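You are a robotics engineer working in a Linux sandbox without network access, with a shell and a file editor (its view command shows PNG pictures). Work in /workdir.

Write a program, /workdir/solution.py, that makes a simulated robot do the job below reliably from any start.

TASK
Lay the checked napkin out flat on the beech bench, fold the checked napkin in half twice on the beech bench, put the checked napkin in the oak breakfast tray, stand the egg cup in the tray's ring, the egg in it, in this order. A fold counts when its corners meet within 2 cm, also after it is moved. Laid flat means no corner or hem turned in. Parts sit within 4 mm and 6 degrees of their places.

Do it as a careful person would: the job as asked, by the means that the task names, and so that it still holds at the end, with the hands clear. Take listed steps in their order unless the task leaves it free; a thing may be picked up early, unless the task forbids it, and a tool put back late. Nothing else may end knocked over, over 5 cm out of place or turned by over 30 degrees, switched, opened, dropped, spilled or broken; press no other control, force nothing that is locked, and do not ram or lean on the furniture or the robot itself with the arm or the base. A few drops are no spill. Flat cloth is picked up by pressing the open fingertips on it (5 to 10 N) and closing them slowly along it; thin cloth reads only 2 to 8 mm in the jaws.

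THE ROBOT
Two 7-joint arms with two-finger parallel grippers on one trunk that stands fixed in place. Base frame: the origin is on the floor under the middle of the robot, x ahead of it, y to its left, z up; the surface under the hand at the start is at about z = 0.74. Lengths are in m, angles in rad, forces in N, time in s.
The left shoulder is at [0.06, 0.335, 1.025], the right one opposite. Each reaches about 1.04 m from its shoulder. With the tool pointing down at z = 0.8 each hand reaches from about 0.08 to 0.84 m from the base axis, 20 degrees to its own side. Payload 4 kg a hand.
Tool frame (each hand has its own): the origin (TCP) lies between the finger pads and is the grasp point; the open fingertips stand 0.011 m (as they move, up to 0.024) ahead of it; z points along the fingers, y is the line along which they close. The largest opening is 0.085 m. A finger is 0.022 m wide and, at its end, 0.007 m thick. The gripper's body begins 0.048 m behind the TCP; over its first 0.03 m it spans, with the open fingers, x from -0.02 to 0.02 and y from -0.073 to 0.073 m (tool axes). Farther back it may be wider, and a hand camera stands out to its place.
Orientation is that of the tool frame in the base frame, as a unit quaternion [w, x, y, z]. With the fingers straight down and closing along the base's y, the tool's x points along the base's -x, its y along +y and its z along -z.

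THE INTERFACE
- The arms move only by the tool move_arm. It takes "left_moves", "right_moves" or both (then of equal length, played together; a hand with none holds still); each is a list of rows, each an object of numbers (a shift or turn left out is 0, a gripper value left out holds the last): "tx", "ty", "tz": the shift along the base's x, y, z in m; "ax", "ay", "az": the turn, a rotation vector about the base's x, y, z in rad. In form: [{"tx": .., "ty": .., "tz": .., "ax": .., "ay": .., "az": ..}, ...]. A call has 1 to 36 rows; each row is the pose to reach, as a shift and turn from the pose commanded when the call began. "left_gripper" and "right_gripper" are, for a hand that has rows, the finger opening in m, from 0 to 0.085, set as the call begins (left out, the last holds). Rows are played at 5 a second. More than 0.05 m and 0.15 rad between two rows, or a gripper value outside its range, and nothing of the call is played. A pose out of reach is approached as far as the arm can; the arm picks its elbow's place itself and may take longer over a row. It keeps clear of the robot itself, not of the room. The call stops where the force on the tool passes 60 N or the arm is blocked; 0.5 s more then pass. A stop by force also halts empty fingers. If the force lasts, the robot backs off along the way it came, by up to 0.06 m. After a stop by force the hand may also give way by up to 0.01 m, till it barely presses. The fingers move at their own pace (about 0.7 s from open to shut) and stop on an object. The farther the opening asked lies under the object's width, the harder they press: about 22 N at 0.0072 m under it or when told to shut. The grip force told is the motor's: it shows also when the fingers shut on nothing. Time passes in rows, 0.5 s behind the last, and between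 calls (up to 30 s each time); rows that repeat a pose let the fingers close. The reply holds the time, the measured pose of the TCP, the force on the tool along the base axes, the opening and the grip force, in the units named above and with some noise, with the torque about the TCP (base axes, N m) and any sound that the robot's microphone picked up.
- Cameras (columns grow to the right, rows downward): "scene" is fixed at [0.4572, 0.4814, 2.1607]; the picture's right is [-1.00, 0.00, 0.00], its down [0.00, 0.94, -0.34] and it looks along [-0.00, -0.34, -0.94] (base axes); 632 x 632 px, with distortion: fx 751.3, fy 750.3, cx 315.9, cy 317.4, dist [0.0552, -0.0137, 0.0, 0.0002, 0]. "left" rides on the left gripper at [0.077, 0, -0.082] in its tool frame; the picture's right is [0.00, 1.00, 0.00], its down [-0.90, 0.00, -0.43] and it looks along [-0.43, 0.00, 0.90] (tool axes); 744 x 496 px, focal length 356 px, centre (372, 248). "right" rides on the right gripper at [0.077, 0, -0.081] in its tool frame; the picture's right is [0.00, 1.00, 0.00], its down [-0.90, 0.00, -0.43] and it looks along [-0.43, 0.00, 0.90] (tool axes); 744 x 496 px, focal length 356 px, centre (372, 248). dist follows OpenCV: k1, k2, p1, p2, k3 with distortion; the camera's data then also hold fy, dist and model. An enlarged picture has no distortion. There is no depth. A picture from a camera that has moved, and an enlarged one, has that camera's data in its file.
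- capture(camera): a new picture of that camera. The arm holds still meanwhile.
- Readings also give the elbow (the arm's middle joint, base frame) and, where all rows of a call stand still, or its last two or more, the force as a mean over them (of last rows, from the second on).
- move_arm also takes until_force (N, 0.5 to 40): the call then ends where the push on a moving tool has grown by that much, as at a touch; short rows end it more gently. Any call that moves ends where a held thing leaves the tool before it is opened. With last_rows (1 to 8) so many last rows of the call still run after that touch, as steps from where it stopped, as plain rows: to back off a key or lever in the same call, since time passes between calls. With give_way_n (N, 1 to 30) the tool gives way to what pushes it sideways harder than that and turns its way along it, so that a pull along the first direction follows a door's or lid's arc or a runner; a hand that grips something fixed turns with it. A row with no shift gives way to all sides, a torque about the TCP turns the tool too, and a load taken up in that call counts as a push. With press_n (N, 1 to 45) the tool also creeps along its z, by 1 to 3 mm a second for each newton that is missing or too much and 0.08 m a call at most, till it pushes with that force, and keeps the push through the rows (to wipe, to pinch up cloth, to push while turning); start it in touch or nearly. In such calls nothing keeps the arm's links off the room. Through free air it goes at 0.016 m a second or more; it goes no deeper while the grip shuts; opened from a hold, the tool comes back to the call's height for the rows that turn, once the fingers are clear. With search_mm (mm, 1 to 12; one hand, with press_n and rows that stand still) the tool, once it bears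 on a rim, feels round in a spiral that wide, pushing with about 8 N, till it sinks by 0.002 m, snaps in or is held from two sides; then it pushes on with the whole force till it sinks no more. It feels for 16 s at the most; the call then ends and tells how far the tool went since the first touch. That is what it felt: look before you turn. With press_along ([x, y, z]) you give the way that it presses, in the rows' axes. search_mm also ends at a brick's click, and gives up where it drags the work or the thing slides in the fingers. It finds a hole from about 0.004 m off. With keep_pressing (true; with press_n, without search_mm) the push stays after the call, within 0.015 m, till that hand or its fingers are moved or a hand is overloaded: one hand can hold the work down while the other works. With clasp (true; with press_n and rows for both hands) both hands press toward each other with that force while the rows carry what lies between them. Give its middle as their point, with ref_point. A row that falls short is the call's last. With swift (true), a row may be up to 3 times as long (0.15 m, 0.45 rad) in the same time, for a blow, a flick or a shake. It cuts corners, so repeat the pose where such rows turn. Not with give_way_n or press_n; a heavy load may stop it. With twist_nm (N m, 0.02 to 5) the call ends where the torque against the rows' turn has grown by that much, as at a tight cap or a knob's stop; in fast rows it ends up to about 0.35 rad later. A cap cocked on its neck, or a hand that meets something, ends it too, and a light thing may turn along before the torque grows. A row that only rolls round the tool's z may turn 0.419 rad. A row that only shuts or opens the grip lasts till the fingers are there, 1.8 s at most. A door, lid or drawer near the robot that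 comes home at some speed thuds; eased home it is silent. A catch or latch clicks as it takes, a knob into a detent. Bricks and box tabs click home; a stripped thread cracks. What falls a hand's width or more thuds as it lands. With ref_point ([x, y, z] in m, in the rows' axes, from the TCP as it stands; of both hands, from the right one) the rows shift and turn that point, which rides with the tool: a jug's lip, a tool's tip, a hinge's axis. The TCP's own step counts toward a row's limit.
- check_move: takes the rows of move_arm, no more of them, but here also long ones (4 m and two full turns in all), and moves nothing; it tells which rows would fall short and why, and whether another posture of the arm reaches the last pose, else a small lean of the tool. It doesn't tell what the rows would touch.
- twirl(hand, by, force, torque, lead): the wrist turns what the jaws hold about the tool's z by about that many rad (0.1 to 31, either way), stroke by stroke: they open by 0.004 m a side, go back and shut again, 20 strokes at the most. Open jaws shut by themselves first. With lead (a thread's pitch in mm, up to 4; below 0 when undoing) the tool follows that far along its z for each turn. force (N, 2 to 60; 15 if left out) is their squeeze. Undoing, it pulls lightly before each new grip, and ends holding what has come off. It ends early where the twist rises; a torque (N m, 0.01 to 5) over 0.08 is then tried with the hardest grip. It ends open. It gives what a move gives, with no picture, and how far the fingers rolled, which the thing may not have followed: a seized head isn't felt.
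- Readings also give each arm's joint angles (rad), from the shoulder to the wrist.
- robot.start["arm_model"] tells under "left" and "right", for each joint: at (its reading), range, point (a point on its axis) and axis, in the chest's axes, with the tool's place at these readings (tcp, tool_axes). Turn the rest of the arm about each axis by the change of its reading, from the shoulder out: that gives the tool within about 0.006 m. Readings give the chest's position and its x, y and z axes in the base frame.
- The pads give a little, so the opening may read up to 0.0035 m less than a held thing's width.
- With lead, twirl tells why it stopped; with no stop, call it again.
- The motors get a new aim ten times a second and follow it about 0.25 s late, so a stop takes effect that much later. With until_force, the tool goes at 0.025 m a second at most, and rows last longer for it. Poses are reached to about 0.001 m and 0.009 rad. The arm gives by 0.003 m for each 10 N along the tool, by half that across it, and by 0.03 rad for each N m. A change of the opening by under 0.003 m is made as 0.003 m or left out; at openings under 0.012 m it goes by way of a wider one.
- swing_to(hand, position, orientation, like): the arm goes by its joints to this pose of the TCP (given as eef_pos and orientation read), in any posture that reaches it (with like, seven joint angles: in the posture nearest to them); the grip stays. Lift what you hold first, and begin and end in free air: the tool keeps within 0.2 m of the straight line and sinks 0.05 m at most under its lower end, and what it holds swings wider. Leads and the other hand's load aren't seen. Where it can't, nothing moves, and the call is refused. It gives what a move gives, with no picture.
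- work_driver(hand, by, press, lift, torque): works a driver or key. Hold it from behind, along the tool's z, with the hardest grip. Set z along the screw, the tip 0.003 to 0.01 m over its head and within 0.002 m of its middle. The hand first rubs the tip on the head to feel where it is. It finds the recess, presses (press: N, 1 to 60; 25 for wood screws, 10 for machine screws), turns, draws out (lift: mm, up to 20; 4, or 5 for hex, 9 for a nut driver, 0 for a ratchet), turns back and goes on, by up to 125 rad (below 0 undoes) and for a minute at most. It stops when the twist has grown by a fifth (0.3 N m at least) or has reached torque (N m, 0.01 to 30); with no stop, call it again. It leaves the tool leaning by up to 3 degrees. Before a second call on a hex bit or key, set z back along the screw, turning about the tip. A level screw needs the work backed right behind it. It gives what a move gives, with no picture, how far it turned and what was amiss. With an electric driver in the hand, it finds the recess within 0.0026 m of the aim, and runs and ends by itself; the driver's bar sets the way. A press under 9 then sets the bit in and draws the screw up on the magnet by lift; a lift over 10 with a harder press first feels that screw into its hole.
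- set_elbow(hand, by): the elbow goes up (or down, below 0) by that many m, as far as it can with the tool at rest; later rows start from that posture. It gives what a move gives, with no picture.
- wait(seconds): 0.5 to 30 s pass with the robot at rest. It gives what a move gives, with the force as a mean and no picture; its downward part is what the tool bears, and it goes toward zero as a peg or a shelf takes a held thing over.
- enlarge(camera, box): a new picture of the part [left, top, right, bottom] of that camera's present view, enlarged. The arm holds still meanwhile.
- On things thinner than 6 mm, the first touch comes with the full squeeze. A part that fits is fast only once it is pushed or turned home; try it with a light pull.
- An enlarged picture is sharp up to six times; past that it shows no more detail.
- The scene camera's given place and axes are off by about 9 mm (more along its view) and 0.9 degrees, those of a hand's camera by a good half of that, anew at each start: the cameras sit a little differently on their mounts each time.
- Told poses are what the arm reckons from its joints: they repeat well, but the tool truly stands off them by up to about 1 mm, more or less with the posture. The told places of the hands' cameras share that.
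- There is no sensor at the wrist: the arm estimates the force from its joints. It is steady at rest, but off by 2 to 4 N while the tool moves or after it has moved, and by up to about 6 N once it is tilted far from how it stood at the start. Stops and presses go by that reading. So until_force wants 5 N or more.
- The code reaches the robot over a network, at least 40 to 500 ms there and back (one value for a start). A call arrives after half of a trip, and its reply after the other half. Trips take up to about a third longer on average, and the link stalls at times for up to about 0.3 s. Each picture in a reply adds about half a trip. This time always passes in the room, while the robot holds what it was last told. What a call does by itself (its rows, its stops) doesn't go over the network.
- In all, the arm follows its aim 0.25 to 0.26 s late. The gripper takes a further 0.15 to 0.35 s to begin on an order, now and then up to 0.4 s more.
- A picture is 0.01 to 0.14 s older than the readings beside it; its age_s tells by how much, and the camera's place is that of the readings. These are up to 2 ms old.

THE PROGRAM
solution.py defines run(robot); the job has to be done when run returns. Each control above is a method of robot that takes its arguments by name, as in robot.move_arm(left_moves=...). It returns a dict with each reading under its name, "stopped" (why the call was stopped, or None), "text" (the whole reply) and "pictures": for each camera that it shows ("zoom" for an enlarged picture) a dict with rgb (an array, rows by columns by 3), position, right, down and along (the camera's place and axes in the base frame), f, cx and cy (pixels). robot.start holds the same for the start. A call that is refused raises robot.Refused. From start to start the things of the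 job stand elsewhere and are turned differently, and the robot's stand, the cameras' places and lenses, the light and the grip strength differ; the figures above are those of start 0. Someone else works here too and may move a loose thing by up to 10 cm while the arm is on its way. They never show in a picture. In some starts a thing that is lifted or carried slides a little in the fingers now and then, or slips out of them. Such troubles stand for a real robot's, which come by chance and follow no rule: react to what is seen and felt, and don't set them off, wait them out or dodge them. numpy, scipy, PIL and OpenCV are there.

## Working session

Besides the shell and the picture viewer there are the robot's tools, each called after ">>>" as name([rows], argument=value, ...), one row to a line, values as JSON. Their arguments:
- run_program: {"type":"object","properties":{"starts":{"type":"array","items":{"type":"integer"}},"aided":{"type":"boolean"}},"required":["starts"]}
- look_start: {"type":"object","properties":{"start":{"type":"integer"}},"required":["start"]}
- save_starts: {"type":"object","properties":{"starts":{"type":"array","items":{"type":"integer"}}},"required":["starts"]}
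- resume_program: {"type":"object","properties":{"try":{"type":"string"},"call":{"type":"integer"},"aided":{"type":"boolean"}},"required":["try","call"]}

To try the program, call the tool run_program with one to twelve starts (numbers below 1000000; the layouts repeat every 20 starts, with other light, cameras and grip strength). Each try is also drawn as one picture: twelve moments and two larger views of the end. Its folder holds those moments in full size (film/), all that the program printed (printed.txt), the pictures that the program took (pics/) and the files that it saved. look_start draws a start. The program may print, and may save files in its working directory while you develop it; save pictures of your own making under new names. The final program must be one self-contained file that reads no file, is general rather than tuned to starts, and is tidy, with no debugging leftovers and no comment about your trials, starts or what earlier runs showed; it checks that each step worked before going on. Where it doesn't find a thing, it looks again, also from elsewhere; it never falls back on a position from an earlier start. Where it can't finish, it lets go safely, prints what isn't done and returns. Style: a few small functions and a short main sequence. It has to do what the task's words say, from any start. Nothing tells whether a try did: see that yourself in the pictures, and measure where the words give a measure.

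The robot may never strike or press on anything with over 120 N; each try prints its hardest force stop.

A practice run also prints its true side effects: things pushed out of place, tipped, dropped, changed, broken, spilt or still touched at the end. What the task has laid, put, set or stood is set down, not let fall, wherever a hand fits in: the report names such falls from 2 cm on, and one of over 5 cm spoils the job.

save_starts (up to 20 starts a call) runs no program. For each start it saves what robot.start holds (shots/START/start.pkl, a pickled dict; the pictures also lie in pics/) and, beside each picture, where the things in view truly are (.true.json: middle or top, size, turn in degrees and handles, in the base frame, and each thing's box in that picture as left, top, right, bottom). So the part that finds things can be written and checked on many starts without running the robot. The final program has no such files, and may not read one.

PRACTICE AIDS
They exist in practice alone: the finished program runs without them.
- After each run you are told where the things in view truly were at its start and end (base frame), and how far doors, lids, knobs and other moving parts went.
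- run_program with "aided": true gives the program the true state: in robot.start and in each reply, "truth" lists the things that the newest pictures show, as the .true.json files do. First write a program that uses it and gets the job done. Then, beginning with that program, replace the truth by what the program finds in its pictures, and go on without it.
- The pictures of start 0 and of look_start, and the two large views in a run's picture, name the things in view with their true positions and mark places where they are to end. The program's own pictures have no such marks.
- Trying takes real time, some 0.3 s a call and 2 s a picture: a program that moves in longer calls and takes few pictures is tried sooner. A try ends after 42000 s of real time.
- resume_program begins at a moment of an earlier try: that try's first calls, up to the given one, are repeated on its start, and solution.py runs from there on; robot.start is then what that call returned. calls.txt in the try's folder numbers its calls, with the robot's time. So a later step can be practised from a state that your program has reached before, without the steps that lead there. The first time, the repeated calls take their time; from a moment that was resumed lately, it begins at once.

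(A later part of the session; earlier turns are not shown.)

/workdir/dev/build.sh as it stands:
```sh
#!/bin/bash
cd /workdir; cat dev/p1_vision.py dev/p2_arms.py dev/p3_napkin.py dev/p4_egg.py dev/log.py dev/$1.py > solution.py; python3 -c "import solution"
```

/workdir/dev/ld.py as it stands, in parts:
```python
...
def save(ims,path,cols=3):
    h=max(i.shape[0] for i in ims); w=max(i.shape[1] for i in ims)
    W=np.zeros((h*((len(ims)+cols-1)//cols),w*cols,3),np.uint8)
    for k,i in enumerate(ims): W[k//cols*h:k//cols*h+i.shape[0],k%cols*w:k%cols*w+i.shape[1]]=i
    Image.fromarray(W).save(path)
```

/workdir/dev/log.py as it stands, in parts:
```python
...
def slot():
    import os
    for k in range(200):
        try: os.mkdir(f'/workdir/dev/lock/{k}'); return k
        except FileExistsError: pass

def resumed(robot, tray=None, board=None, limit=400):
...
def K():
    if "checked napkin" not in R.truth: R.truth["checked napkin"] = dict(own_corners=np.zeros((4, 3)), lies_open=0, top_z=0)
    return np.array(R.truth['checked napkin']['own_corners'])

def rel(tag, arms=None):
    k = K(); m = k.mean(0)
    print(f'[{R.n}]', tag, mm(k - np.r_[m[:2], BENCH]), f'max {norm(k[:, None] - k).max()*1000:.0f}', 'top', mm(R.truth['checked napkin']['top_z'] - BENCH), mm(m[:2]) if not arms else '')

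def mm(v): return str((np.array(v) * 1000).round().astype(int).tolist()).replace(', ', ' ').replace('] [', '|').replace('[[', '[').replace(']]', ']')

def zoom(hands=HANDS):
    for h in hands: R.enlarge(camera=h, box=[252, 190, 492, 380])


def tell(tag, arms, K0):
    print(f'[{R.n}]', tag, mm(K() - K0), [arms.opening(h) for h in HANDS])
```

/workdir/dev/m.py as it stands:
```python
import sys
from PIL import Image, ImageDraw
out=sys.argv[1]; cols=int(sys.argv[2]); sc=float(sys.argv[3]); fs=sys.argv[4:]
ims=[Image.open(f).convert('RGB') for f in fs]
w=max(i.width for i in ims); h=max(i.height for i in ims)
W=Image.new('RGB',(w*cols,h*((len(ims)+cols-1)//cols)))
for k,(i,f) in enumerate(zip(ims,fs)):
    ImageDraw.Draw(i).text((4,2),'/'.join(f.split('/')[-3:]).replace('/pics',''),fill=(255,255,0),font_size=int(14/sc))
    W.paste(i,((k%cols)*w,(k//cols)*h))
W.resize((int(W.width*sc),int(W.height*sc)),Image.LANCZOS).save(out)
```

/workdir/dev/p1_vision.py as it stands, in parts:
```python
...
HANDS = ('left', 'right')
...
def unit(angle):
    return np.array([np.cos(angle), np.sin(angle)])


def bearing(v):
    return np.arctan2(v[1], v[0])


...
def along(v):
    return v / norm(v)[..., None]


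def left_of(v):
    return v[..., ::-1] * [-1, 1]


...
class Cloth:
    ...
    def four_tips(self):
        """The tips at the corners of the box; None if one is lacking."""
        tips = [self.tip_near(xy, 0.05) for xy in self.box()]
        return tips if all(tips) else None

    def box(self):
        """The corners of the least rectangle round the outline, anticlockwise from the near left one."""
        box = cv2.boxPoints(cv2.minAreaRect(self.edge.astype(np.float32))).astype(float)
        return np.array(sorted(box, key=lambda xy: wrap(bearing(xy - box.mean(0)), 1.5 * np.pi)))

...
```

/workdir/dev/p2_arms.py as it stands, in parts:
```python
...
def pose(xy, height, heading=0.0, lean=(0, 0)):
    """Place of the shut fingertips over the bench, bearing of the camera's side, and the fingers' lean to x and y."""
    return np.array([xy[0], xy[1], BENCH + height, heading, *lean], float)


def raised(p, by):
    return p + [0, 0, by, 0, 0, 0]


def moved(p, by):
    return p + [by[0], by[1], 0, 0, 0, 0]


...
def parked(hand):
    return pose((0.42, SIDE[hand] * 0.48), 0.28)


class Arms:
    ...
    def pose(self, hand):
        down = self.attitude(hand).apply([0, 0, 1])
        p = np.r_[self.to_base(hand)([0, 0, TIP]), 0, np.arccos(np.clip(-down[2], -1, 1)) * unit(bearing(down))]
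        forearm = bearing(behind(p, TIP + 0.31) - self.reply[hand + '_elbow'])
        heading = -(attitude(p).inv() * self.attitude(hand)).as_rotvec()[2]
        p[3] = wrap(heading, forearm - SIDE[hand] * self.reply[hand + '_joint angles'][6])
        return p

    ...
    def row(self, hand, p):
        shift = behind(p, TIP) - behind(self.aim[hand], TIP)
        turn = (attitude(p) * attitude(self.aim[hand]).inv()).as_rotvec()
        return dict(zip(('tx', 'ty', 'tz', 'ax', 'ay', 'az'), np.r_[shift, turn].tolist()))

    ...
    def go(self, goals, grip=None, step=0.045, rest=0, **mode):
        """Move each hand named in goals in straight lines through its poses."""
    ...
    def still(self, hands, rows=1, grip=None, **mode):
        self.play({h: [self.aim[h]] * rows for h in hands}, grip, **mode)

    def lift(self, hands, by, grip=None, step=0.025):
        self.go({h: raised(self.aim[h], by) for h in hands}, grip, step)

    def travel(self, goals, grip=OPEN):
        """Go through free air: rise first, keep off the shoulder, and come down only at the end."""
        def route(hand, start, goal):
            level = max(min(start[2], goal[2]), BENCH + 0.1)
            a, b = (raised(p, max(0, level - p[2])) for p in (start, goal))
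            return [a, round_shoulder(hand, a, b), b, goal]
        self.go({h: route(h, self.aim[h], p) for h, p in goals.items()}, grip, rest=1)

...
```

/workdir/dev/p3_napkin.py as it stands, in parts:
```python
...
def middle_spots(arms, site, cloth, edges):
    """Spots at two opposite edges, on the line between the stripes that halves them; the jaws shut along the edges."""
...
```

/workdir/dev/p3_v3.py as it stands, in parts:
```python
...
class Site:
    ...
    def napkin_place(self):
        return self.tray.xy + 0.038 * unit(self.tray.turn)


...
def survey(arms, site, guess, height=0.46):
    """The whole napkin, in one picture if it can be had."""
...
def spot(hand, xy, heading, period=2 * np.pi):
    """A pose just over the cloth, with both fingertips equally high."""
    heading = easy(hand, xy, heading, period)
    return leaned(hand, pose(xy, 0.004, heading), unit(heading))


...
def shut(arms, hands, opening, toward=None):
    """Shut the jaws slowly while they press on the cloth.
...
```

```bash
cd /workdir; python3 dev/m.py /tmp/a.png 3 0.66 $(for r in 093_start100 094_start114 095_start89; do ls runs/$r/pics/*zoom.png | head -1; ls runs/$r/pics/*t.png | tail -2; done); for r in 094_start114 095_start89; do grep -n "gather" runs/$r/log.txt | sed 's/.*real=[0-9]* //; s/{.*}//' | cut -c1-260 | tail -12; done
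```

```text
  l [0.5255, 0.0314, 0.7798] F[2.7, 0.9, -1.9] o0.0405 g0.2 q7 -0.89 | r [0.3618, 0.028, 0.7824] F[-0.6, 0.4, 0.4] o0.0405 g0.0 q7 0.656
  l [0.5252, 0.0316, 0.768] F[1.9, 1.8, -1.9] o0.0405 g0.0 q7 -0.895 | r [0.362, 0.0282, 0.7697] F[-0.5, 1.1, 0.1] o0.0405 g0.1 q7 0.625
  l [0.526, 0.0304, 0.7642] F[2.3, 2.0, 9.6] o0.04 g1.3 q7 -0.901 | r [0.3655, 0.0285, 0.7657] F[-3.4, -0.6, 8.0] o0.0408 g1.0 q7 0.627
  l [0.5263, 0.0298, 0.7652] F[2.0, 0.0, 8.5] o0.0305 g2.4 q7 -0.901 | r [0.3658, 0.0284, 0.7666] F[-3.0, -0.4, 8.5] o0.0305 g2.7 q7 0.63
  l [0.5265, 0.03, 0.7659] F[1.8, 1.3, 8.1] o0.0187 g1.2 q7 -0.901 | r [0.3666, 0.0272, 0.7672] F[-1.7, -2.6, 9.0] o0.0192 g2.1 q7 0.611
  l [0.5241, 0.033, 0.7753] F[0.2, 2.2, -3.1] o0.058 g0.0 q7 -0.883 | r [0.3614, 0.0283, 0.781] F[0.2, 0.3, -0.5] o0.0585 g0.1 q7 0.658
  l [0.5245, 0.0317, 0.7681] F[0.6, 2.9, -2.5] o0.058 g0.1 q7 -0.897 | r [0.3624, 0.028, 0.7695] F[-0.5, 0.7, 0.2] o0.0585 g0.0 q7 0.632
  l [0.5254, 0.0303, 0.7605] F[-3.2, 4.0, 11.6] o0.0595 g4.4 q7 -0.906 | r [0.3667, 0.0295, 0.7637] F[-3.0, -0.1, 6.4] o0.0587 g0.8 q7 0.62
  l [0.5272, 0.0307, 0.7639] F[-0.3, 3.4, 11.2] o0.0415 g3.5 q7 -0.901 | r [0.3674, 0.032, 0.7662] F[-2.0, 2.1, 9.6] o0.0405 g2.2 q7 0.606
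  l [0.5271, 0.0311, 0.7653] F[-0.4, 3.5, 11.1] o0.0265 g1.7 q7 -0.901 | r [0.368, 0.032, 0.7677] F[-0.6, 2.4, 10.1] o0.0272 g2.0 q7 0.614
  l [0.5273, 0.0311, 0.7659] F[0.5, 3.0, 8.0] o0.0152 g1.0 q7 -0.892 | r [0.368, 0.0313, 0.768] F[0.3, 1.8, 10.5] o0.016 g3.0 q7 0.616
  l [0.5269, 0.0307, 0.7658] F[0.7, 4.3, 7.8] o0.0045 g7.7 q7 -0.892 | r [0.368, 0.0298, 0.7679] F[-0.7, -0.1, 10.4] o0.0032 g24.1 q7 0.62
  l [0.5833, -0.0729, 0.7798] F[1.0, -1.3, 0.0] o0.0408 g0.1 q7 -0.721 | r [0.4184, -0.0809, 0.7812] F[1.3, 0.2, 1.6] o0.04 g0.1 q7 0.682
  l [0.5824, -0.0734, 0.7685] F[0.4, -1.3, 0.0] o0.0408 g0.0 q7 -0.723 | r [0.4187, -0.08, 0.77] F[-0.4, 0.4, 1.2] o0.04 g0.1 q7 0.628
  l [0.5828, -0.0737, 0.7639] F[-1.5, 0.9, 9.7] o0.0408 g1.4 q7 -0.714 | r [0.4224, -0.0798, 0.7666] F[-0.8, -0.9, 8.5] o0.0403 g0.6 q7 0.634
  l [0.5833, -0.0743, 0.7652] F[0.0, 0.3, 9.9] o0.0288 g2.3 q7 -0.717 | r [0.4233, -0.0807, 0.7675] F[-0.2, -3.1, 10.3] o0.0285 g2.0 q7 0.63
  l [0.5836, -0.0744, 0.7658] F[0.5, -0.5, 8.7] o0.0195 g1.9 q7 -0.716 | r [0.4238, -0.0806, 0.7679] F[0.0, -4.0, 10.7] o0.0189 g1.0 q7 0.634
  l [0.5805, -0.0718, 0.7751] F[0.8, -1.5, -1.2] o0.0584 g0.0 q7 -0.719 | r [0.4176, -0.08, 0.78] F[-0.4, -1.5, 0.4] o0.0576 g0.1 q7 0.672
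  l [0.5823, -0.0726, 0.7675] F[-0.7, -1.0, -1.0] o0.0584 g0.1 q7 -0.716 | r [0.4188, -0.0806, 0.7697] F[-0.3, -2.2, 1.8] o0.0576 g0.0 q7 0.644
  l [0.5833, -0.0739, 0.7608] F[-1.5, -0.5, 8.5] o0.0589 g1.8 q7 -0.717 | r [0.422, -0.0799, 0.7646] F[-0.9, -2.8, 2.2] o0.0576 g0.0 q7 0.644
  l [0.5843, -0.0746, 0.764] F[0.6, -0.9, 10.4] o0.0419 g2.2 q7 -0.721 | r [0.4231, -0.08, 0.7663] F[-1.2, -3.4, 9.0] o0.0419 g1.2 q7 0.649
  l [0.5851, -0.0751, 0.7656] F[0.9, -0.6, 8.8] o0.028 g1.8 q7 -0.717 | r [0.4235, -0.0806, 0.7675] F[-0.5, -4.1, 11.8] o0.0285 g1.6 q7 0.649
  l [0.5849, -0.0745, 0.7661] F[-1.2, -0.4, 8.9] o0.0144 g1.7 q7 -0.717 | r [0.4235, -0.0803, 0.7679] F[0.8, -3.0, 10.3] o0.0163 g2.1 q7 0.644
  l [0.5848, -0.0745, 0.7659] F[0.3, -1.0, 9.0] o0.0035 g5.5 q7 -0.716 | r [0.4236, -0.0804, 0.768] F[-0.2, -2.8, 10.7] o0.008 g5.6 q7 0.641
```

View /tmp/a.png

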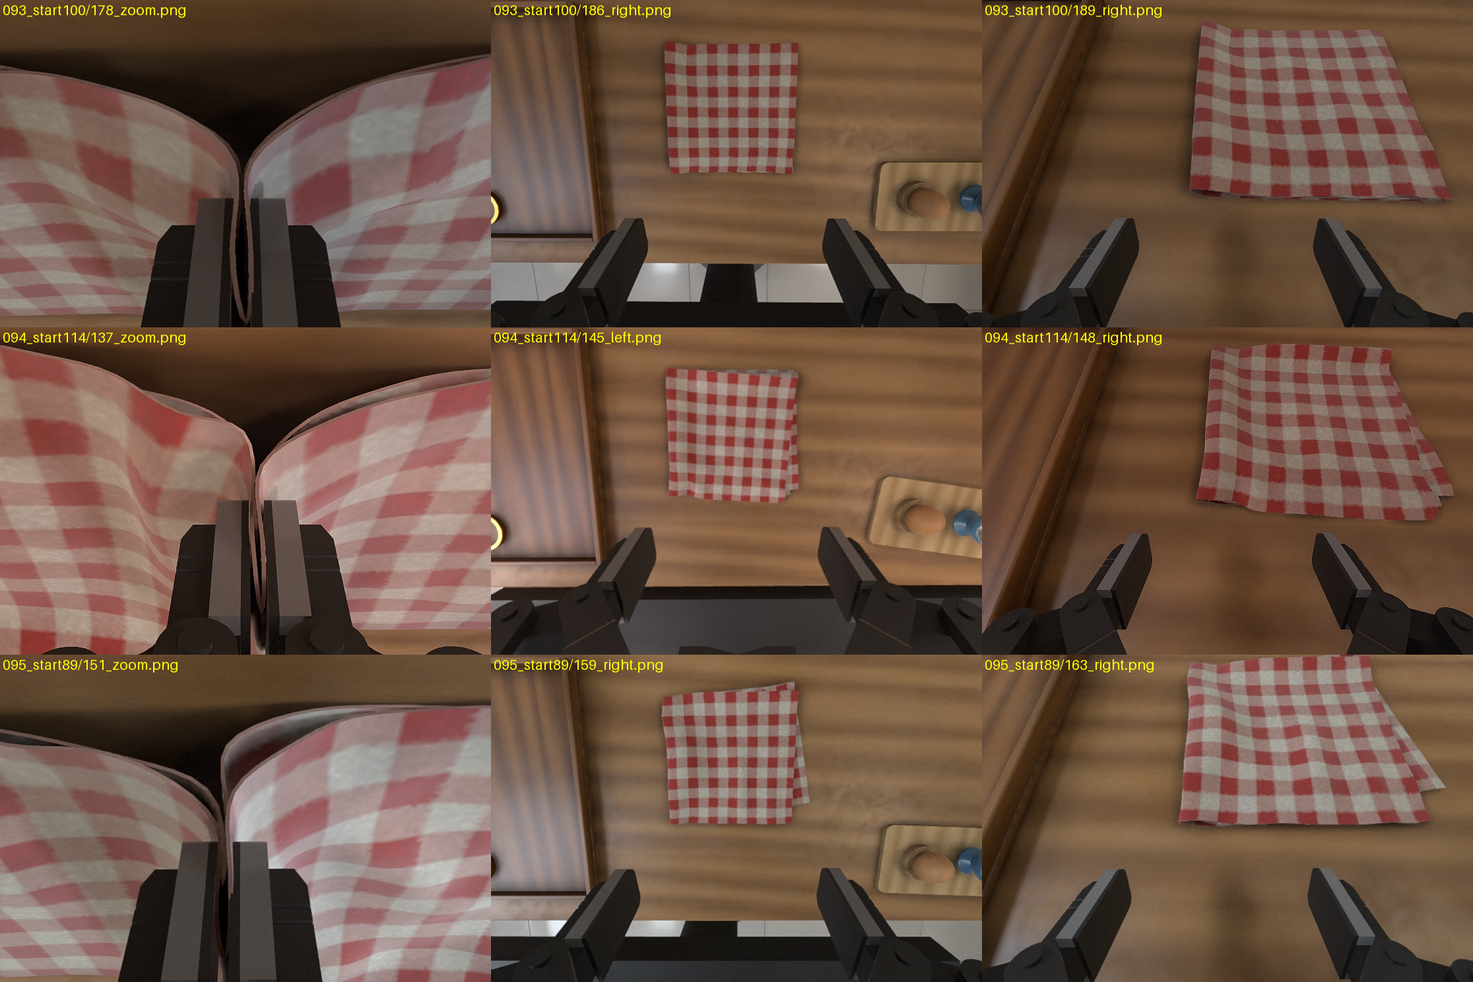

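```bash
cd /workdir; tail -8 runs/093_start100/calls.txt | cut -c1-150; sed -n '/^def carry/,/^def [a-z_]*(/p' dev/p3_v3.py | head -50
cat > dev/x17.py <<'EOF'

SITES = {100: ((0.5, 0.323, 0.007), (0.404, -0.342, 0)), 89: ((0.455, 0.277, 0.007), (0.342, -0.404, -0.04)), 114: ((0.398, 0.372, 0), (0.302, -0.287, -0.14))}
def run(robot):
    import os
    n = slot(); print('variant', n)
    arms, site = resumed(robot, *SITES.get(int(os.getcwd().split('start')[-1]), ()))
    if n == 0:
        arms.travel({'left': parked('left'), 'right': pose((0.55, -0.1), 0.15)})
        for d in (0, 0.5):
            for lean in (0.9, 1.15):
                for y in (-0.1, 0.05):
                    ps = [pose((x, y), 0.012, d, lean * unit(d)) for x in (0.58, 0.54, 0.5, 0.46, 0.42, 0.38, 0.34)]
                    print(d, lean, y, robot.check_move(right_moves=[arms.row('right', p) for p in ps])['text'][:330].replace('\n', ' '))
    cloth = survey(arms, site, np.array([site.napkin_place()[0], site.y + 0.03]), 0.3); rel('fold 2'); K0 = K()
    nl, nr, fr, fl = cloth.box()
    way = left_of(along(fl - nl))
    wide = (0.05, 0.05, 0.032)[n]
    spots = {h: spot(h, xy + s * 0.018 * along(fl - nl) - (wide / 2 - 0.006) * way, bearing(way) + s * np.pi / 2) for h, xy, s in (('left', fl, -1), ('right', nl, 1))}
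    if n == 1: spots['right'] += [0.006, 0, 0.005, 0, 0.45, 0]
    arms.travel({h: raised(p, 0.04) for h, p in spots.items()}, wide)
    arms.go(spots); zoom(['right'])
    shut(arms, HANDS, wide); zoom(); tell('shut', arms, K0)
    start = dict(arms.aim); shift = site.napkin_place() - cloth.box().mean(0) - 0.015 * way
    arms.go({h: [raised(moved(p, 0.012 * way), 0.045), raised(moved(p, 0.03 * way), 0.05)] for h, p in start.items()}, 0.0, step=0.02); zoom(['right']); rel('up', arms)
    arms.go({h: [raised(moved(p, shift - 0.03 * way), 0.05), raised(moved(p, shift), 0.012)] for h, p in start.items()}, step=0.03); zoom(['right']); rel('down', arms)
    arms.still(HANDS, 1, 0.024)
    arms.go({h: [raised(moved(arms.aim[h], (0, a)), b) for a, b in ((0.012, 0.004), (0.025, 0.03), (0.025, 0.08))] for h in HANDS}, step=0.02)
    survey(arms, site, site.napkin_place(), 0.26); rel('in tray')
EOF
rm -rf dev/lock; mkdir dev/lock; dev/build.sh x17
```

```text
147 302.8 s move_arm
148 304.8 s move_arm
149 311.1 s move_arm
150 311.2 s capture
151 315.1 s move_arm
152 320.5 s move_arm
153 320.5 s capture
154 326.0 s move_arm
def carry(arms, site, cloth):
    """Take the folded napkin by the edge that faces the tray, and draw it over the rim to its place."""
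    near_left, _, _, far_left = cloth.box()
    edge = close_corners(arms, far_left, near_left)
    way, across = along(left_of(edge['left'] - edge['right'])), unit(site.tray.turn)
    K0 = K(); nip(arms, edge, -way); zoom(); tell('nipped', arms, K0)
    arms.go({h: [at_corner(edge, h, ahead * way, up) for ahead, up in ((-PIN, 0.02), (-0.02, 0.045))] for h in HANDS}, 0.0, step=0.015)
    if not all(map(arms.holds, HANDS)):
        raise Trouble('a pinch took no cloth')
    way, half = left_of(across), norm(edge['left'] - edge['right']) / 2
    goal = {h: site.napkin_place() + NAPKIN / 4 * way + SIDE[h] * half * across for h in HANDS}
    for ahead, up in ((-0.2, 0.045), (-0.12, 0.04), (-0.07, 0.032), (-PIN, 0.02)):
        arms.go({h: at_corner(goal, h, ahead * way, up) for h in HANDS}, step=0.02); arms.look('left'); rel('carry', arms)
    zoom()
    arms.still(HANDS, 2, 0.03)
    arms.lift(HANDS, 0.06)


def lies_folded(cloth, size, slack):
```

>>> resume_program(try="093_start100", call=150, aided=true)

```text
start 100: the program ran to its end; ended at 347 s after 31 calls; force stops 0; side effects: none; picture: runs/096_start100/film.png
truly, at the start (base frame, m): checked napkin middle [0.657, -0.38, 0.758], its own corners [[0.707, -0.352, 0.74], [0.75, -0.432, 0.742], [0.629, -0.442, 0.74], [0.566, -0.248, 0.741]], 27% lying open; beech bench top [0.685, 0.14, 0.74], turned -90.0 degrees; oak breakfast tray top [0.543, 0.32, 0.746], turned -90.0 degrees; egg cup middle [0.405, -0.386, 0.771], turned 0.0 degrees; boiled egg middle [0.405, -0.296, 0.777], turned 0.0 degrees; egg board middle [0.405, -0.341, 0.752], turned 0.0 degrees; oak breakfast tray middle [0.505, 0.32, 0.751], turned -90.0 degrees
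truly, at the end (base frame, m): checked napkin middle [0.533, 0.311, 0.748], its own corners [[0.428, 0.248, 0.753], [0.445, 0.218, 0.747], [0.443, 0.221, 0.747], [0.445, 0.219, 0.749]], 27% lying open; beech bench top [0.685, 0.14, 0.74], turned -90.0 degrees; oak breakfast tray top [0.543, 0.32, 0.746], turned -90.0 degrees; egg cup middle [0.405, -0.386, 0.771], turned 0.0 degrees; boiled egg middle [0.405, -0.296, 0.777], turned 0.0 degrees; oak breakfast tray middle [0.505, 0.32, 0.751], turned -90.0 degrees; egg board middle [0.405, -0.341, 0.752], turned 0.0 degrees
variant 0
0 0.9 -0.1 every row is in reach
0 0.9 0.05 every row is in reach
0 1.15 -0.1 every row is in reach
0 1.15 0.05 every row is in reach
0.5 0.9 -0.1 right hand would fall short: row 4, 5, 6, 7 (row 4: joint 4 at its end (1 is at the shoulder); short by 0.038 m and 0.0 rad; no clear posture reaches the last pose from here; it does with the tool turned by [-0.017, -0.436, -0.297] rad about the base axes)
0.5 0.9 0.05 every row is in reach
0.5 1.15 -0.1 right hand would fall short: row 3, 4, 5, 6, 7 (row 3: joint 4 at its end (1 is at the shoulder); short by 0.008 m and 0.0 rad; no clear posture reaches the last pose from here; it does with the tool turned by [-0.192, -0.105, -0.471] rad about the base axes)
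0.5 1.15 0.05 every row is in reach
[6] t=318 seen 0.25 [6] fold 2 [0 -2 7|0 7 1|0 1 1|0 -5 4] max 12 top 20 [441 -106]
[15] shut [-3 24 0|0 12 0|0 13 0|2 13 -1] [0.0091, 0.0079]
[17] up [-12 20 7|4 -3 1|4 -7 1|5 -10 3] max 34 top 67 
[19] down [-12 24 12|5 -8 7|3 -6 7|5 -8 9] max 37 top 34 
[23] t=347 seen 0.28 [23] in tray [-12 22 13|5 -8 7|3 -5 7|5 -7 9] max 35 top 23 [440 226]
```

>>> resume_program(try="093_start100", call=150, aided=true)

```text
start 100: the program ran to its end; ended at 345 s after 22 calls; force stops 0; side effects: none; picture: runs/097_start100/film.png
truly, at the start (base frame, m): checked napkin middle [0.657, -0.38, 0.758], its own corners [[0.707, -0.352, 0.74], [0.75, -0.432, 0.742], [0.629, -0.442, 0.74], [0.566, -0.248, 0.741]], 27% lying open; beech bench top [0.685, 0.14, 0.74], turned -90.0 degrees; oak breakfast tray top [0.543, 0.32, 0.746], turned -90.0 degrees; egg cup middle [0.405, -0.386, 0.771], turned 0.0 degrees; boiled egg middle [0.405, -0.296, 0.777], turned 0.0 degrees; egg board middle [0.405, -0.341, 0.752], turned 0.0 degrees; oak breakfast tray middle [0.505, 0.32, 0.751], turned -90.0 degrees
truly, at the end (base frame, m): checked napkin middle [0.528, 0.322, 0.749], its own corners [[0.428, 0.252, 0.753], [0.435, 0.232, 0.747], [0.428, 0.25, 0.747], [0.428, 0.249, 0.749]], 25% lying open; beech bench top [0.685, 0.14, 0.74], turned -90.0 degrees; oak breakfast tray top [0.543, 0.32, 0.746], turned -90.0 degrees; egg cup middle [0.405, -0.386, 0.771], turned 0.0 degrees; boiled egg middle [0.405, -0.296, 0.777], turned 0.0 degrees; oak breakfast tray middle [0.505, 0.32, 0.751], turned -90.0 degrees; egg board middle [0.405, -0.341, 0.752], turned 0.0 degrees
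variant 1
[5] t=314 seen 0.25 [5] fold 2 [0 -2 7|0 7 1|0 1 1|0 -5 4] max 12 top 20 [441 -106]
[14] shut [-5 29 0|-3 16 0|-3 18 0|-1 21 -1] [0.0101, 0.0067]
[16] up [-1 6 8|0 -1 1|-1 -1 2|1 -4 3] max 11 top 74 
[18] down [-1 7 12|5 -14 7|-2 5 7|-1 4 9] max 22 top 42 
[22] t=345 seen 0.26 [22] in tray [-2 6 13|5 -14 7|-2 4 7|-2 3 9] max 22 top 32 [430 246]
```

>>> resume_program(try="093_start100", call=150, aided=true)

```text
start 100: the program ran to its end; ended at 349 s after 22 calls; force stops 0; side effects: none; picture: runs/098_start100/film.png
truly, at the start (base frame, m): checked napkin middle [0.657, -0.38, 0.758], its own corners [[0.707, -0.352, 0.74], [0.75, -0.432, 0.742], [0.629, -0.442, 0.74], [0.566, -0.248, 0.741]], 27% lying open; beech bench top [0.685, 0.14, 0.74], turned -90.0 degrees; oak breakfast tray top [0.543, 0.32, 0.746], turned -90.0 degrees; egg cup middle [0.405, -0.386, 0.771], turned 0.0 degrees; boiled egg middle [0.405, -0.296, 0.777], turned 0.0 degrees; egg board middle [0.405, -0.341, 0.752], turned 0.0 degrees; oak breakfast tray middle [0.505, 0.32, 0.751], turned -90.0 degrees
truly, at the end (base frame, m): checked napkin middle [0.53, 0.313, 0.749], its own corners [[0.429, 0.237, 0.753], [0.438, 0.23, 0.747], [0.439, 0.227, 0.747], [0.439, 0.222, 0.748]], 26% lying open; beech bench top [0.685, 0.14, 0.74], turned -90.0 degrees; oak breakfast tray top [0.543, 0.32, 0.746], turned -90.0 degrees; egg cup middle [0.405, -0.386, 0.771], turned 0.0 degrees; boiled egg middle [0.405, -0.296, 0.777], turned 0.0 degrees; oak breakfast tray middle [0.505, 0.32, 0.751], turned -90.0 degrees; egg board middle [0.405, -0.341, 0.752], turned 0.0 degrees
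variant 2
[5] t=314 seen 0.25 [5] fold 2 [0 -2 7|0 7 1|0 1 1|0 -5 4] max 12 top 20 [441 -106]
[14] shut [-3 15 1|1 5 0|2 6 0|2 7 -1] [0.0041, 0.0019]
[16] up [-4 4 7|1 3 1|2 -2 1|2 -6 3] max 13 top 59 
[18] down [-3 5 13|0 2 7|1 0 7|2 -6 9] max 13 top 28 
[22] t=348 seen 0.27 [22] in tray [-7 8 13|2 1 7|3 -2 7|3 -7 8] max 19 top 25 [436 229]
```

```bash
cd /workdir; python3 dev/m.py /tmp/a.png 5 0.42 $(for r in 096 097 098; do ls runs/${r}_start100/pics/*zoom.png | sed -n '2,5p'; ls runs/${r}_start100/pics/*t.png | tail -1; done)
```

```text
(no output)
```

View /tmp/a.png

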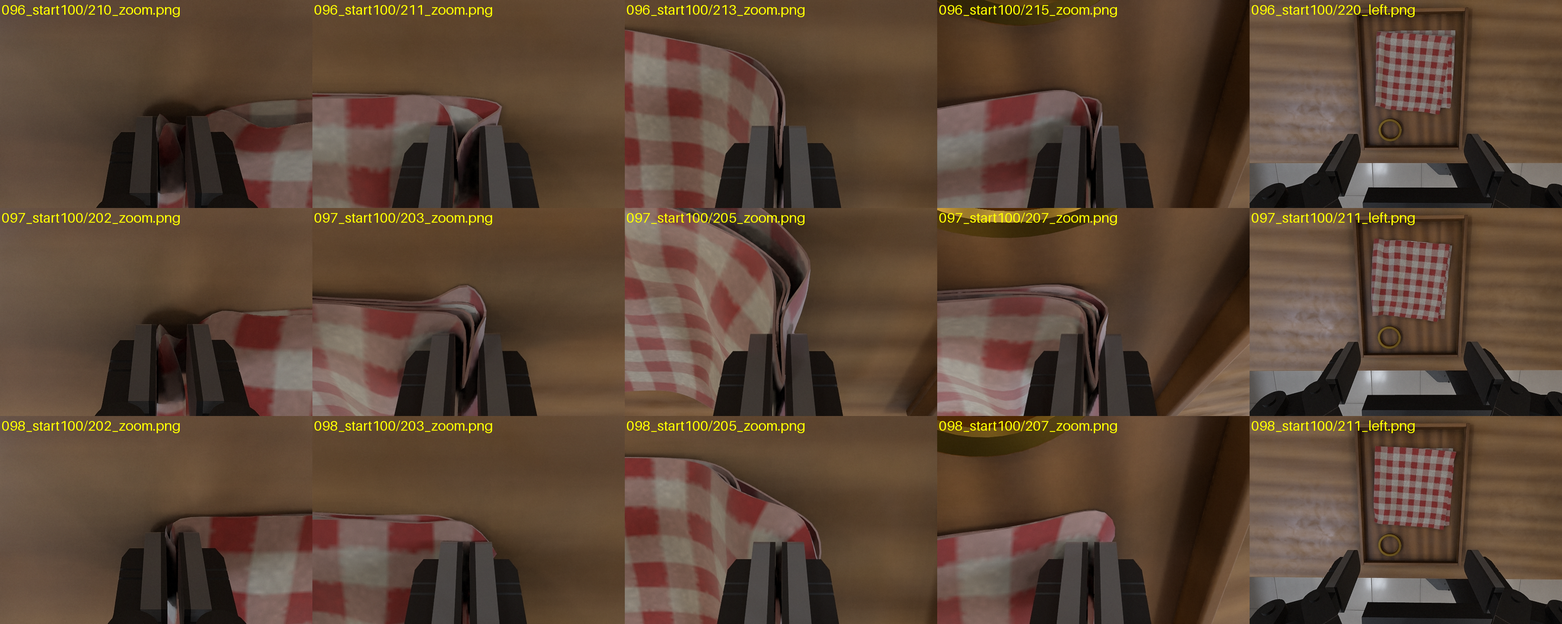

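```bash
cd /workdir; grep -n capture runs/095_start89/calls.txt | tail -9
cat > dev/x18.py <<'EOF'

SITES = {100: ((0.5, 0.323, 0.007), (0.404, -0.342, 0)), 89: ((0.455, 0.277, 0.007), (0.342, -0.404, -0.04)), 114: ((0.398, 0.372, 0), (0.302, -0.287, -0.14))}
VAR = [dict(), dict(inset=0.035), dict(lean=0.7), dict(force=13), dict(lean=0.9, inset=0.018), dict(lean=0.3, inset=0.048)]
def run(robot):
    import os
    n = slot(); v = dict(dict(lean=0.45, inset=0.026, force=9, strokes=((0.04, 0.03, 0.02), (0.058, 0.042, 0.028, 0.016, 0))), **VAR[n % len(VAR)])
    arms, site = resumed(robot, *SITES.get(int(os.getcwd().split('start')[-1]), ()))
    cloth = survey(arms, site, np.array([site.napkin_place()[0], site.y]), 0.36); K0 = K()
    nl, nr, fr, fl = cloth.four_tips()
    spots = middle_spots(arms, site, cloth, {'left': (fr, fl), 'right': (nl, nr)})
    print('VAR', VAR[n % len(VAR)], 'spot-true', mm(spots['right'][:2] - K0.mean(0)[:2]))
    spots['right'][0] = K0[:, 0].mean() + v['inset'] - 0.004 * v['lean']
    spots['right'] += [0, 0, 0.011 * np.sin(v['lean']), 0, v['lean'], 0]
    for openings in v['strokes']:
        arms.go({h: raised(p, 0.012) for h, p in spots.items()}, openings[0], rest=2)
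        arms.go(spots)
        arms.still(spots, 5, press_n=v['force'])
        for opening in openings[1:]:
            arms.still(spots, 1, opening, press_n=v['force'])
    print('tip', mm(arms.pose('right')[:2] - K0.mean(0)[:2]), end=' ')
    arms.lift(HANDS, 0.03, step=0.015); zoom(['right']); k = K() - K0
    print('up', mm([k[0] - k[3], k[1] - k[2]]), [arms.opening(h) for h in HANDS], end=' ')
    arms.lift(HANDS, 0.16); zoom(['right']); k = K()
    print('DELTA', mm([k[u, 2] - k[l, 2] - abs(K0[l, 1] - K0[:, 1].mean()) + abs(K0[u, 1] - K0[:, 1].mean()) for u, l in ((0, 3), (1, 2))]), end=' '); rel('hangs', arms)
EOF
rm -rf dev/lock; mkdir dev/lock; dev/build.sh x18
```

```text
84:84 208.4 s capture
86:86 211.2 s capture
88:88 216.1 s capture
89:89 216.5 s capture
102:102 247.9 s capture
104:104 254.8 s capture
105:105 255.2 s capture
126:126 299.4 s capture
129:129 309.8 s capture
```

>>> resume_program(try="078_start114", call=82, aided=true)

```text
start 114: the program ran to its end; ended at 228 s after 24 calls; force stops 0; side effects: napkin is still touched; picture: runs/099_start114/film.png
truly, at the start (base frame, m): checked napkin middle [0.579, -0.349, 0.758], its own corners [[0.608, -0.276, 0.745], [0.68, -0.346, 0.743], [0.608, -0.473, 0.741], [0.411, -0.302, 0.741]], 30% lying open; beech bench top [0.585, 0.19, 0.74], turned -90.0 degrees; oak breakfast tray top [0.443, 0.37, 0.746], turned -90.0 degrees; egg cup middle [0.299, -0.333, 0.771], turned -8.0 degrees; boiled egg middle [0.312, -0.244, 0.777], turned -8.0 degrees; egg board middle [0.305, -0.288, 0.752], turned -8.0 degrees; oak breakfast tray middle [0.405, 0.37, 0.751], turned -90.0 degrees
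truly, at the end (base frame, m): checked napkin middle [0.446, 0.029, 0.854], its own corners [[0.36, 0.012, 0.772], [0.358, 0.055, 0.774], [0.367, 0.044, 0.754], [0.367, 0.02, 0.752]], 5% lying open; beech bench top [0.585, 0.19, 0.74], turned -90.0 degrees; oak breakfast tray top [0.443, 0.37, 0.746], turned -90.0 degrees; egg cup middle [0.299, -0.333, 0.771], turned -8.0 degrees; boiled egg middle [0.312, -0.244, 0.777], turned -8.0 degrees; egg board middle [0.305, -0.288, 0.752], turned -8.0 degrees; oak breakfast tray middle [0.405, 0.37, 0.751], turned -90.0 degrees
[5] t=195 seen 0.50 VAR {} spot-true [11 -1]
tip [29 1] up [0 1 1|-7 -20 2] [0.0027, 0.0025] DELTA [14 25] [24] hangs [-3 -22 32|-4 23 34|4 12 14|4 -13 13] max 45 top 217
```

>>> resume_program(try="078_start114", call=82, aided=true)

```text
start 114: the program ran to its end; ended at 228 s after 24 calls; force stops 0; side effects: napkin is still touched; picture: runs/100_start114/film.png
truly, at the start (base frame, m): checked napkin middle [0.579, -0.349, 0.758], its own corners [[0.608, -0.276, 0.745], [0.68, -0.346, 0.743], [0.608, -0.473, 0.741], [0.411, -0.302, 0.741]], 30% lying open; beech bench top [0.585, 0.19, 0.74], turned -90.0 degrees; oak breakfast tray top [0.443, 0.37, 0.746], turned -90.0 degrees; egg cup middle [0.299, -0.333, 0.771], turned -8.0 degrees; boiled egg middle [0.312, -0.244, 0.777], turned -8.0 degrees; egg board middle [0.305, -0.288, 0.752], turned -8.0 degrees; oak breakfast tray middle [0.405, 0.37, 0.751], turned -90.0 degrees
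truly, at the end (base frame, m): checked napkin middle [0.444, 0.03, 0.862], its own corners [[0.341, 0.023, 0.792], [0.362, 0.053, 0.772], [0.362, 0.043, 0.77], [0.359, 0.028, 0.769]], 5% lying open; beech bench top [0.585, 0.19, 0.74], turned -90.0 degrees; oak breakfast tray top [0.443, 0.37, 0.746], turned -90.0 degrees; egg cup middle [0.299, -0.333, 0.771], turned -8.0 degrees; boiled egg middle [0.312, -0.244, 0.777], turned -8.0 degrees; egg board middle [0.305, -0.288, 0.752], turned -8.0 degrees; oak breakfast tray middle [0.405, 0.37, 0.751], turned -90.0 degrees
[5] t=195 seen 0.50 VAR {'inset': 0.035} spot-true [12 -1]
tip [38 0] up [-10 10 0|-1 -4 -1] [0.0032, 0.0032] DELTA [17 7] [24] hangs [-15 -12 52|7 16 32|7 5 30|3 -8 30] max 41 top 219
```

>>> resume_program(try="078_start114", call=82, aided=true)

```text
start 114: the program ran to its end; ended at 228 s after 24 calls; force stops 0; side effects: napkin is still touched; picture: runs/101_start114/film.png
truly, at the start (base frame, m): checked napkin middle [0.579, -0.349, 0.758], its own corners [[0.608, -0.276, 0.745], [0.68, -0.346, 0.743], [0.608, -0.473, 0.741], [0.411, -0.302, 0.741]], 30% lying open; beech bench top [0.585, 0.19, 0.74], turned -90.0 degrees; oak breakfast tray top [0.443, 0.37, 0.746], turned -90.0 degrees; egg cup middle [0.299, -0.333, 0.771], turned -8.0 degrees; boiled egg middle [0.312, -0.244, 0.777], turned -8.0 degrees; egg board middle [0.305, -0.288, 0.752], turned -8.0 degrees; oak breakfast tray middle [0.405, 0.37, 0.751], turned -90.0 degrees
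truly, at the end (base frame, m): checked napkin middle [0.448, 0.03, 0.857], its own corners [[0.368, -0.008, 0.777], [0.352, 0.039, 0.775], [0.351, 0.033, 0.777], [0.372, 0.011, 0.756]], 5% lying open; beech bench top [0.585, 0.19, 0.74], turned -90.0 degrees; oak breakfast tray top [0.443, 0.37, 0.746], turned -90.0 degrees; egg cup middle [0.299, -0.333, 0.771], turned -8.0 degrees; boiled egg middle [0.312, -0.244, 0.777], turned -8.0 degrees; egg board middle [0.305, -0.288, 0.752], turned -8.0 degrees; oak breakfast tray middle [0.405, 0.37, 0.751], turned -90.0 degrees
[5] t=195 seen 0.50 VAR {'lean': 0.7} spot-true [12 -1]
tip [32 1] up [-6 9 1|-1 -4 -1] [0.0027, 0.0027] DELTA [16 3] [24] hangs [8 -24 37|-9 19 35|-11 12 37|12 -8 16] max 45 top 216
```

>>> resume_program(try="078_start114", call=82, aided=true)

```text
start 114: the program ran to its end; ended at 228 s after 24 calls; force stops 0; side effects: napkin is still touched; picture: runs/102_start114/film.png
truly, at the start (base frame, m): checked napkin middle [0.579, -0.349, 0.758], its own corners [[0.608, -0.276, 0.745], [0.68, -0.346, 0.743], [0.608, -0.473, 0.741], [0.411, -0.302, 0.741]], 30% lying open; beech bench top [0.585, 0.19, 0.74], turned -90.0 degrees; oak breakfast tray top [0.443, 0.37, 0.746], turned -90.0 degrees; egg cup middle [0.299, -0.333, 0.771], turned -8.0 degrees; boiled egg middle [0.312, -0.244, 0.777], turned -8.0 degrees; egg board middle [0.305, -0.288, 0.752], turned -8.0 degrees; oak breakfast tray middle [0.405, 0.37, 0.751], turned -90.0 degrees
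truly, at the end (base frame, m): checked napkin middle [0.45, 0.029, 0.855], its own corners [[0.361, 0.018, 0.77], [0.365, 0.053, 0.771], [0.364, 0.038, 0.769], [0.372, 0.028, 0.752]], 5% lying open; beech bench top [0.585, 0.19, 0.74], turned -90.0 degrees; oak breakfast tray top [0.443, 0.37, 0.746], turned -90.0 degrees; egg cup middle [0.299, -0.333, 0.771], turned -8.0 degrees; boiled egg middle [0.312, -0.244, 0.777], turned -8.0 degrees; egg board middle [0.305, -0.288, 0.752], turned -8.0 degrees; oak breakfast tray middle [0.405, 0.37, 0.751], turned -90.0 degrees
[5] t=195 seen 0.50 VAR {'force': 13} spot-true [11 -1]
tip [31 2] up [0 1 0|0 -4 -1] [0.0027, 0.0045] DELTA [12 7] [24] hangs [-5 -17 30|0 19 32|-1 4 30|6 -6 13] max 36 top 215
```

>>> resume_program(try="078_start114", call=82, aided=true)

```text
start 114: the program ran to its end; ended at 230 s after 24 calls; force stops 0; side effects: napkin is still touched; picture: runs/103_start114/film.png
truly, at the start (base frame, m): checked napkin middle [0.579, -0.349, 0.758], its own corners [[0.608, -0.276, 0.745], [0.68, -0.346, 0.743], [0.608, -0.473, 0.741], [0.411, -0.302, 0.741]], 30% lying open; beech bench top [0.585, 0.19, 0.74], turned -90.0 degrees; oak breakfast tray top [0.443, 0.37, 0.746], turned -90.0 degrees; egg cup middle [0.299, -0.333, 0.771], turned -8.0 degrees; boiled egg middle [0.312, -0.244, 0.777], turned -8.0 degrees; egg board middle [0.305, -0.288, 0.752], turned -8.0 degrees; oak breakfast tray middle [0.405, 0.37, 0.751], turned -90.0 degrees
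truly, at the end (base frame, m): checked napkin middle [0.452, 0.029, 0.856], its own corners [[0.367, 0.009, 0.769], [0.368, 0.048, 0.771], [0.377, 0.038, 0.756], [0.375, 0.018, 0.753]], 6% lying open; beech bench top [0.585, 0.19, 0.74], turned -90.0 degrees; oak breakfast tray top [0.443, 0.37, 0.746], turned -90.0 degrees; egg cup middle [0.299, -0.333, 0.771], turned -8.0 degrees; boiled egg middle [0.312, -0.244, 0.777], turned -8.0 degrees; egg board middle [0.305, -0.288, 0.752], turned -8.0 degrees; oak breakfast tray middle [0.405, 0.37, 0.751], turned -90.0 degrees
[5] t=195 seen 0.50 VAR {'lean': 0.9, 'inset': 0.018} spot-true [11 -1]
tip [27 2] up [-3 5 0|0 -4 -1] [0.0027, 0.0027] DELTA [11 20] [24] hangs [-5 -19 29|-4 20 31|5 10 16|3 -10 13] max 39 top 217
```

>>> resume_program(try="078_start114", call=82, aided=true)

```text
start 114: the program ran to its end; ended at 228 s after 24 calls; force stops 0; side effects: napkin is still touched; picture: runs/104_start114/film.png
truly, at the start (base frame, m): checked napkin middle [0.579, -0.349, 0.758], its own corners [[0.608, -0.276, 0.745], [0.68, -0.346, 0.743], [0.608, -0.473, 0.741], [0.411, -0.302, 0.741]], 30% lying open; beech bench top [0.585, 0.19, 0.74], turned -90.0 degrees; oak breakfast tray top [0.443, 0.37, 0.746], turned -90.0 degrees; egg cup middle [0.299, -0.333, 0.771], turned -8.0 degrees; boiled egg middle [0.312, -0.244, 0.777], turned -8.0 degrees; egg board middle [0.305, -0.288, 0.752], turned -8.0 degrees; oak breakfast tray middle [0.405, 0.37, 0.751], turned -90.0 degrees
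truly, at the end (base frame, m): checked napkin middle [0.445, 0.029, 0.857], its own corners [[0.367, -0.006, 0.777], [0.351, 0.037, 0.774], [0.355, 0.025, 0.773], [0.373, 0.011, 0.751]], 5% lying open; beech bench top [0.585, 0.19, 0.74], turned -90.0 degrees; oak breakfast tray top [0.443, 0.37, 0.746], turned -90.0 degrees; egg cup middle [0.299, -0.333, 0.771], turned -8.0 degrees; boiled egg middle [0.312, -0.244, 0.777], turned -8.0 degrees; egg board middle [0.305, -0.288, 0.752], turned -8.0 degrees; oak breakfast tray middle [0.405, 0.37, 0.751], turned -90.0 degrees
[5] t=195 seen 0.50 VAR {'lean': 0.3, 'inset': 0.048} spot-true [11 -1]
tip [51 0] up [-1 0 0|-1 -3 -1] [0.004, 0.0027] DELTA [20 6] [24] hangs [2 -24 36|-7 23 35|-5 12 34|12 -10 11] max 48 top 217
```

```bash
cd /workdir; python3 - <<'EOF'
import glob
from PIL import Image, ImageDraw, ImageOps
rs = ['092_start100', '099_start114', '101_start114', '102_start114', '103_start114', '104_start114']
W = Image.new('RGB', (6 * 260, 2 * 496))
for i, r in enumerate(rs):
    fs = sorted(glob.glob(f'runs/{r}/pics/*zoom.png'))[-2:]
    for j, f in enumerate(fs):
        im = Image.open(f).convert('RGB'); w, h = im.size
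        im = ImageOps.autocontrast(im.crop((w // 2 - 130, 0, w // 2 + 130, h))).point(lambda v: 255 * (v / 255) ** 0.7)
        ImageDraw.Draw(im).text((4, 2), r[:3], fill=(255, 255, 0), font_size=18)
        W.paste(im, (260 * i, 496 * j))
W.save('/tmp/a.png')
EOF
```

```text
(no output)
```

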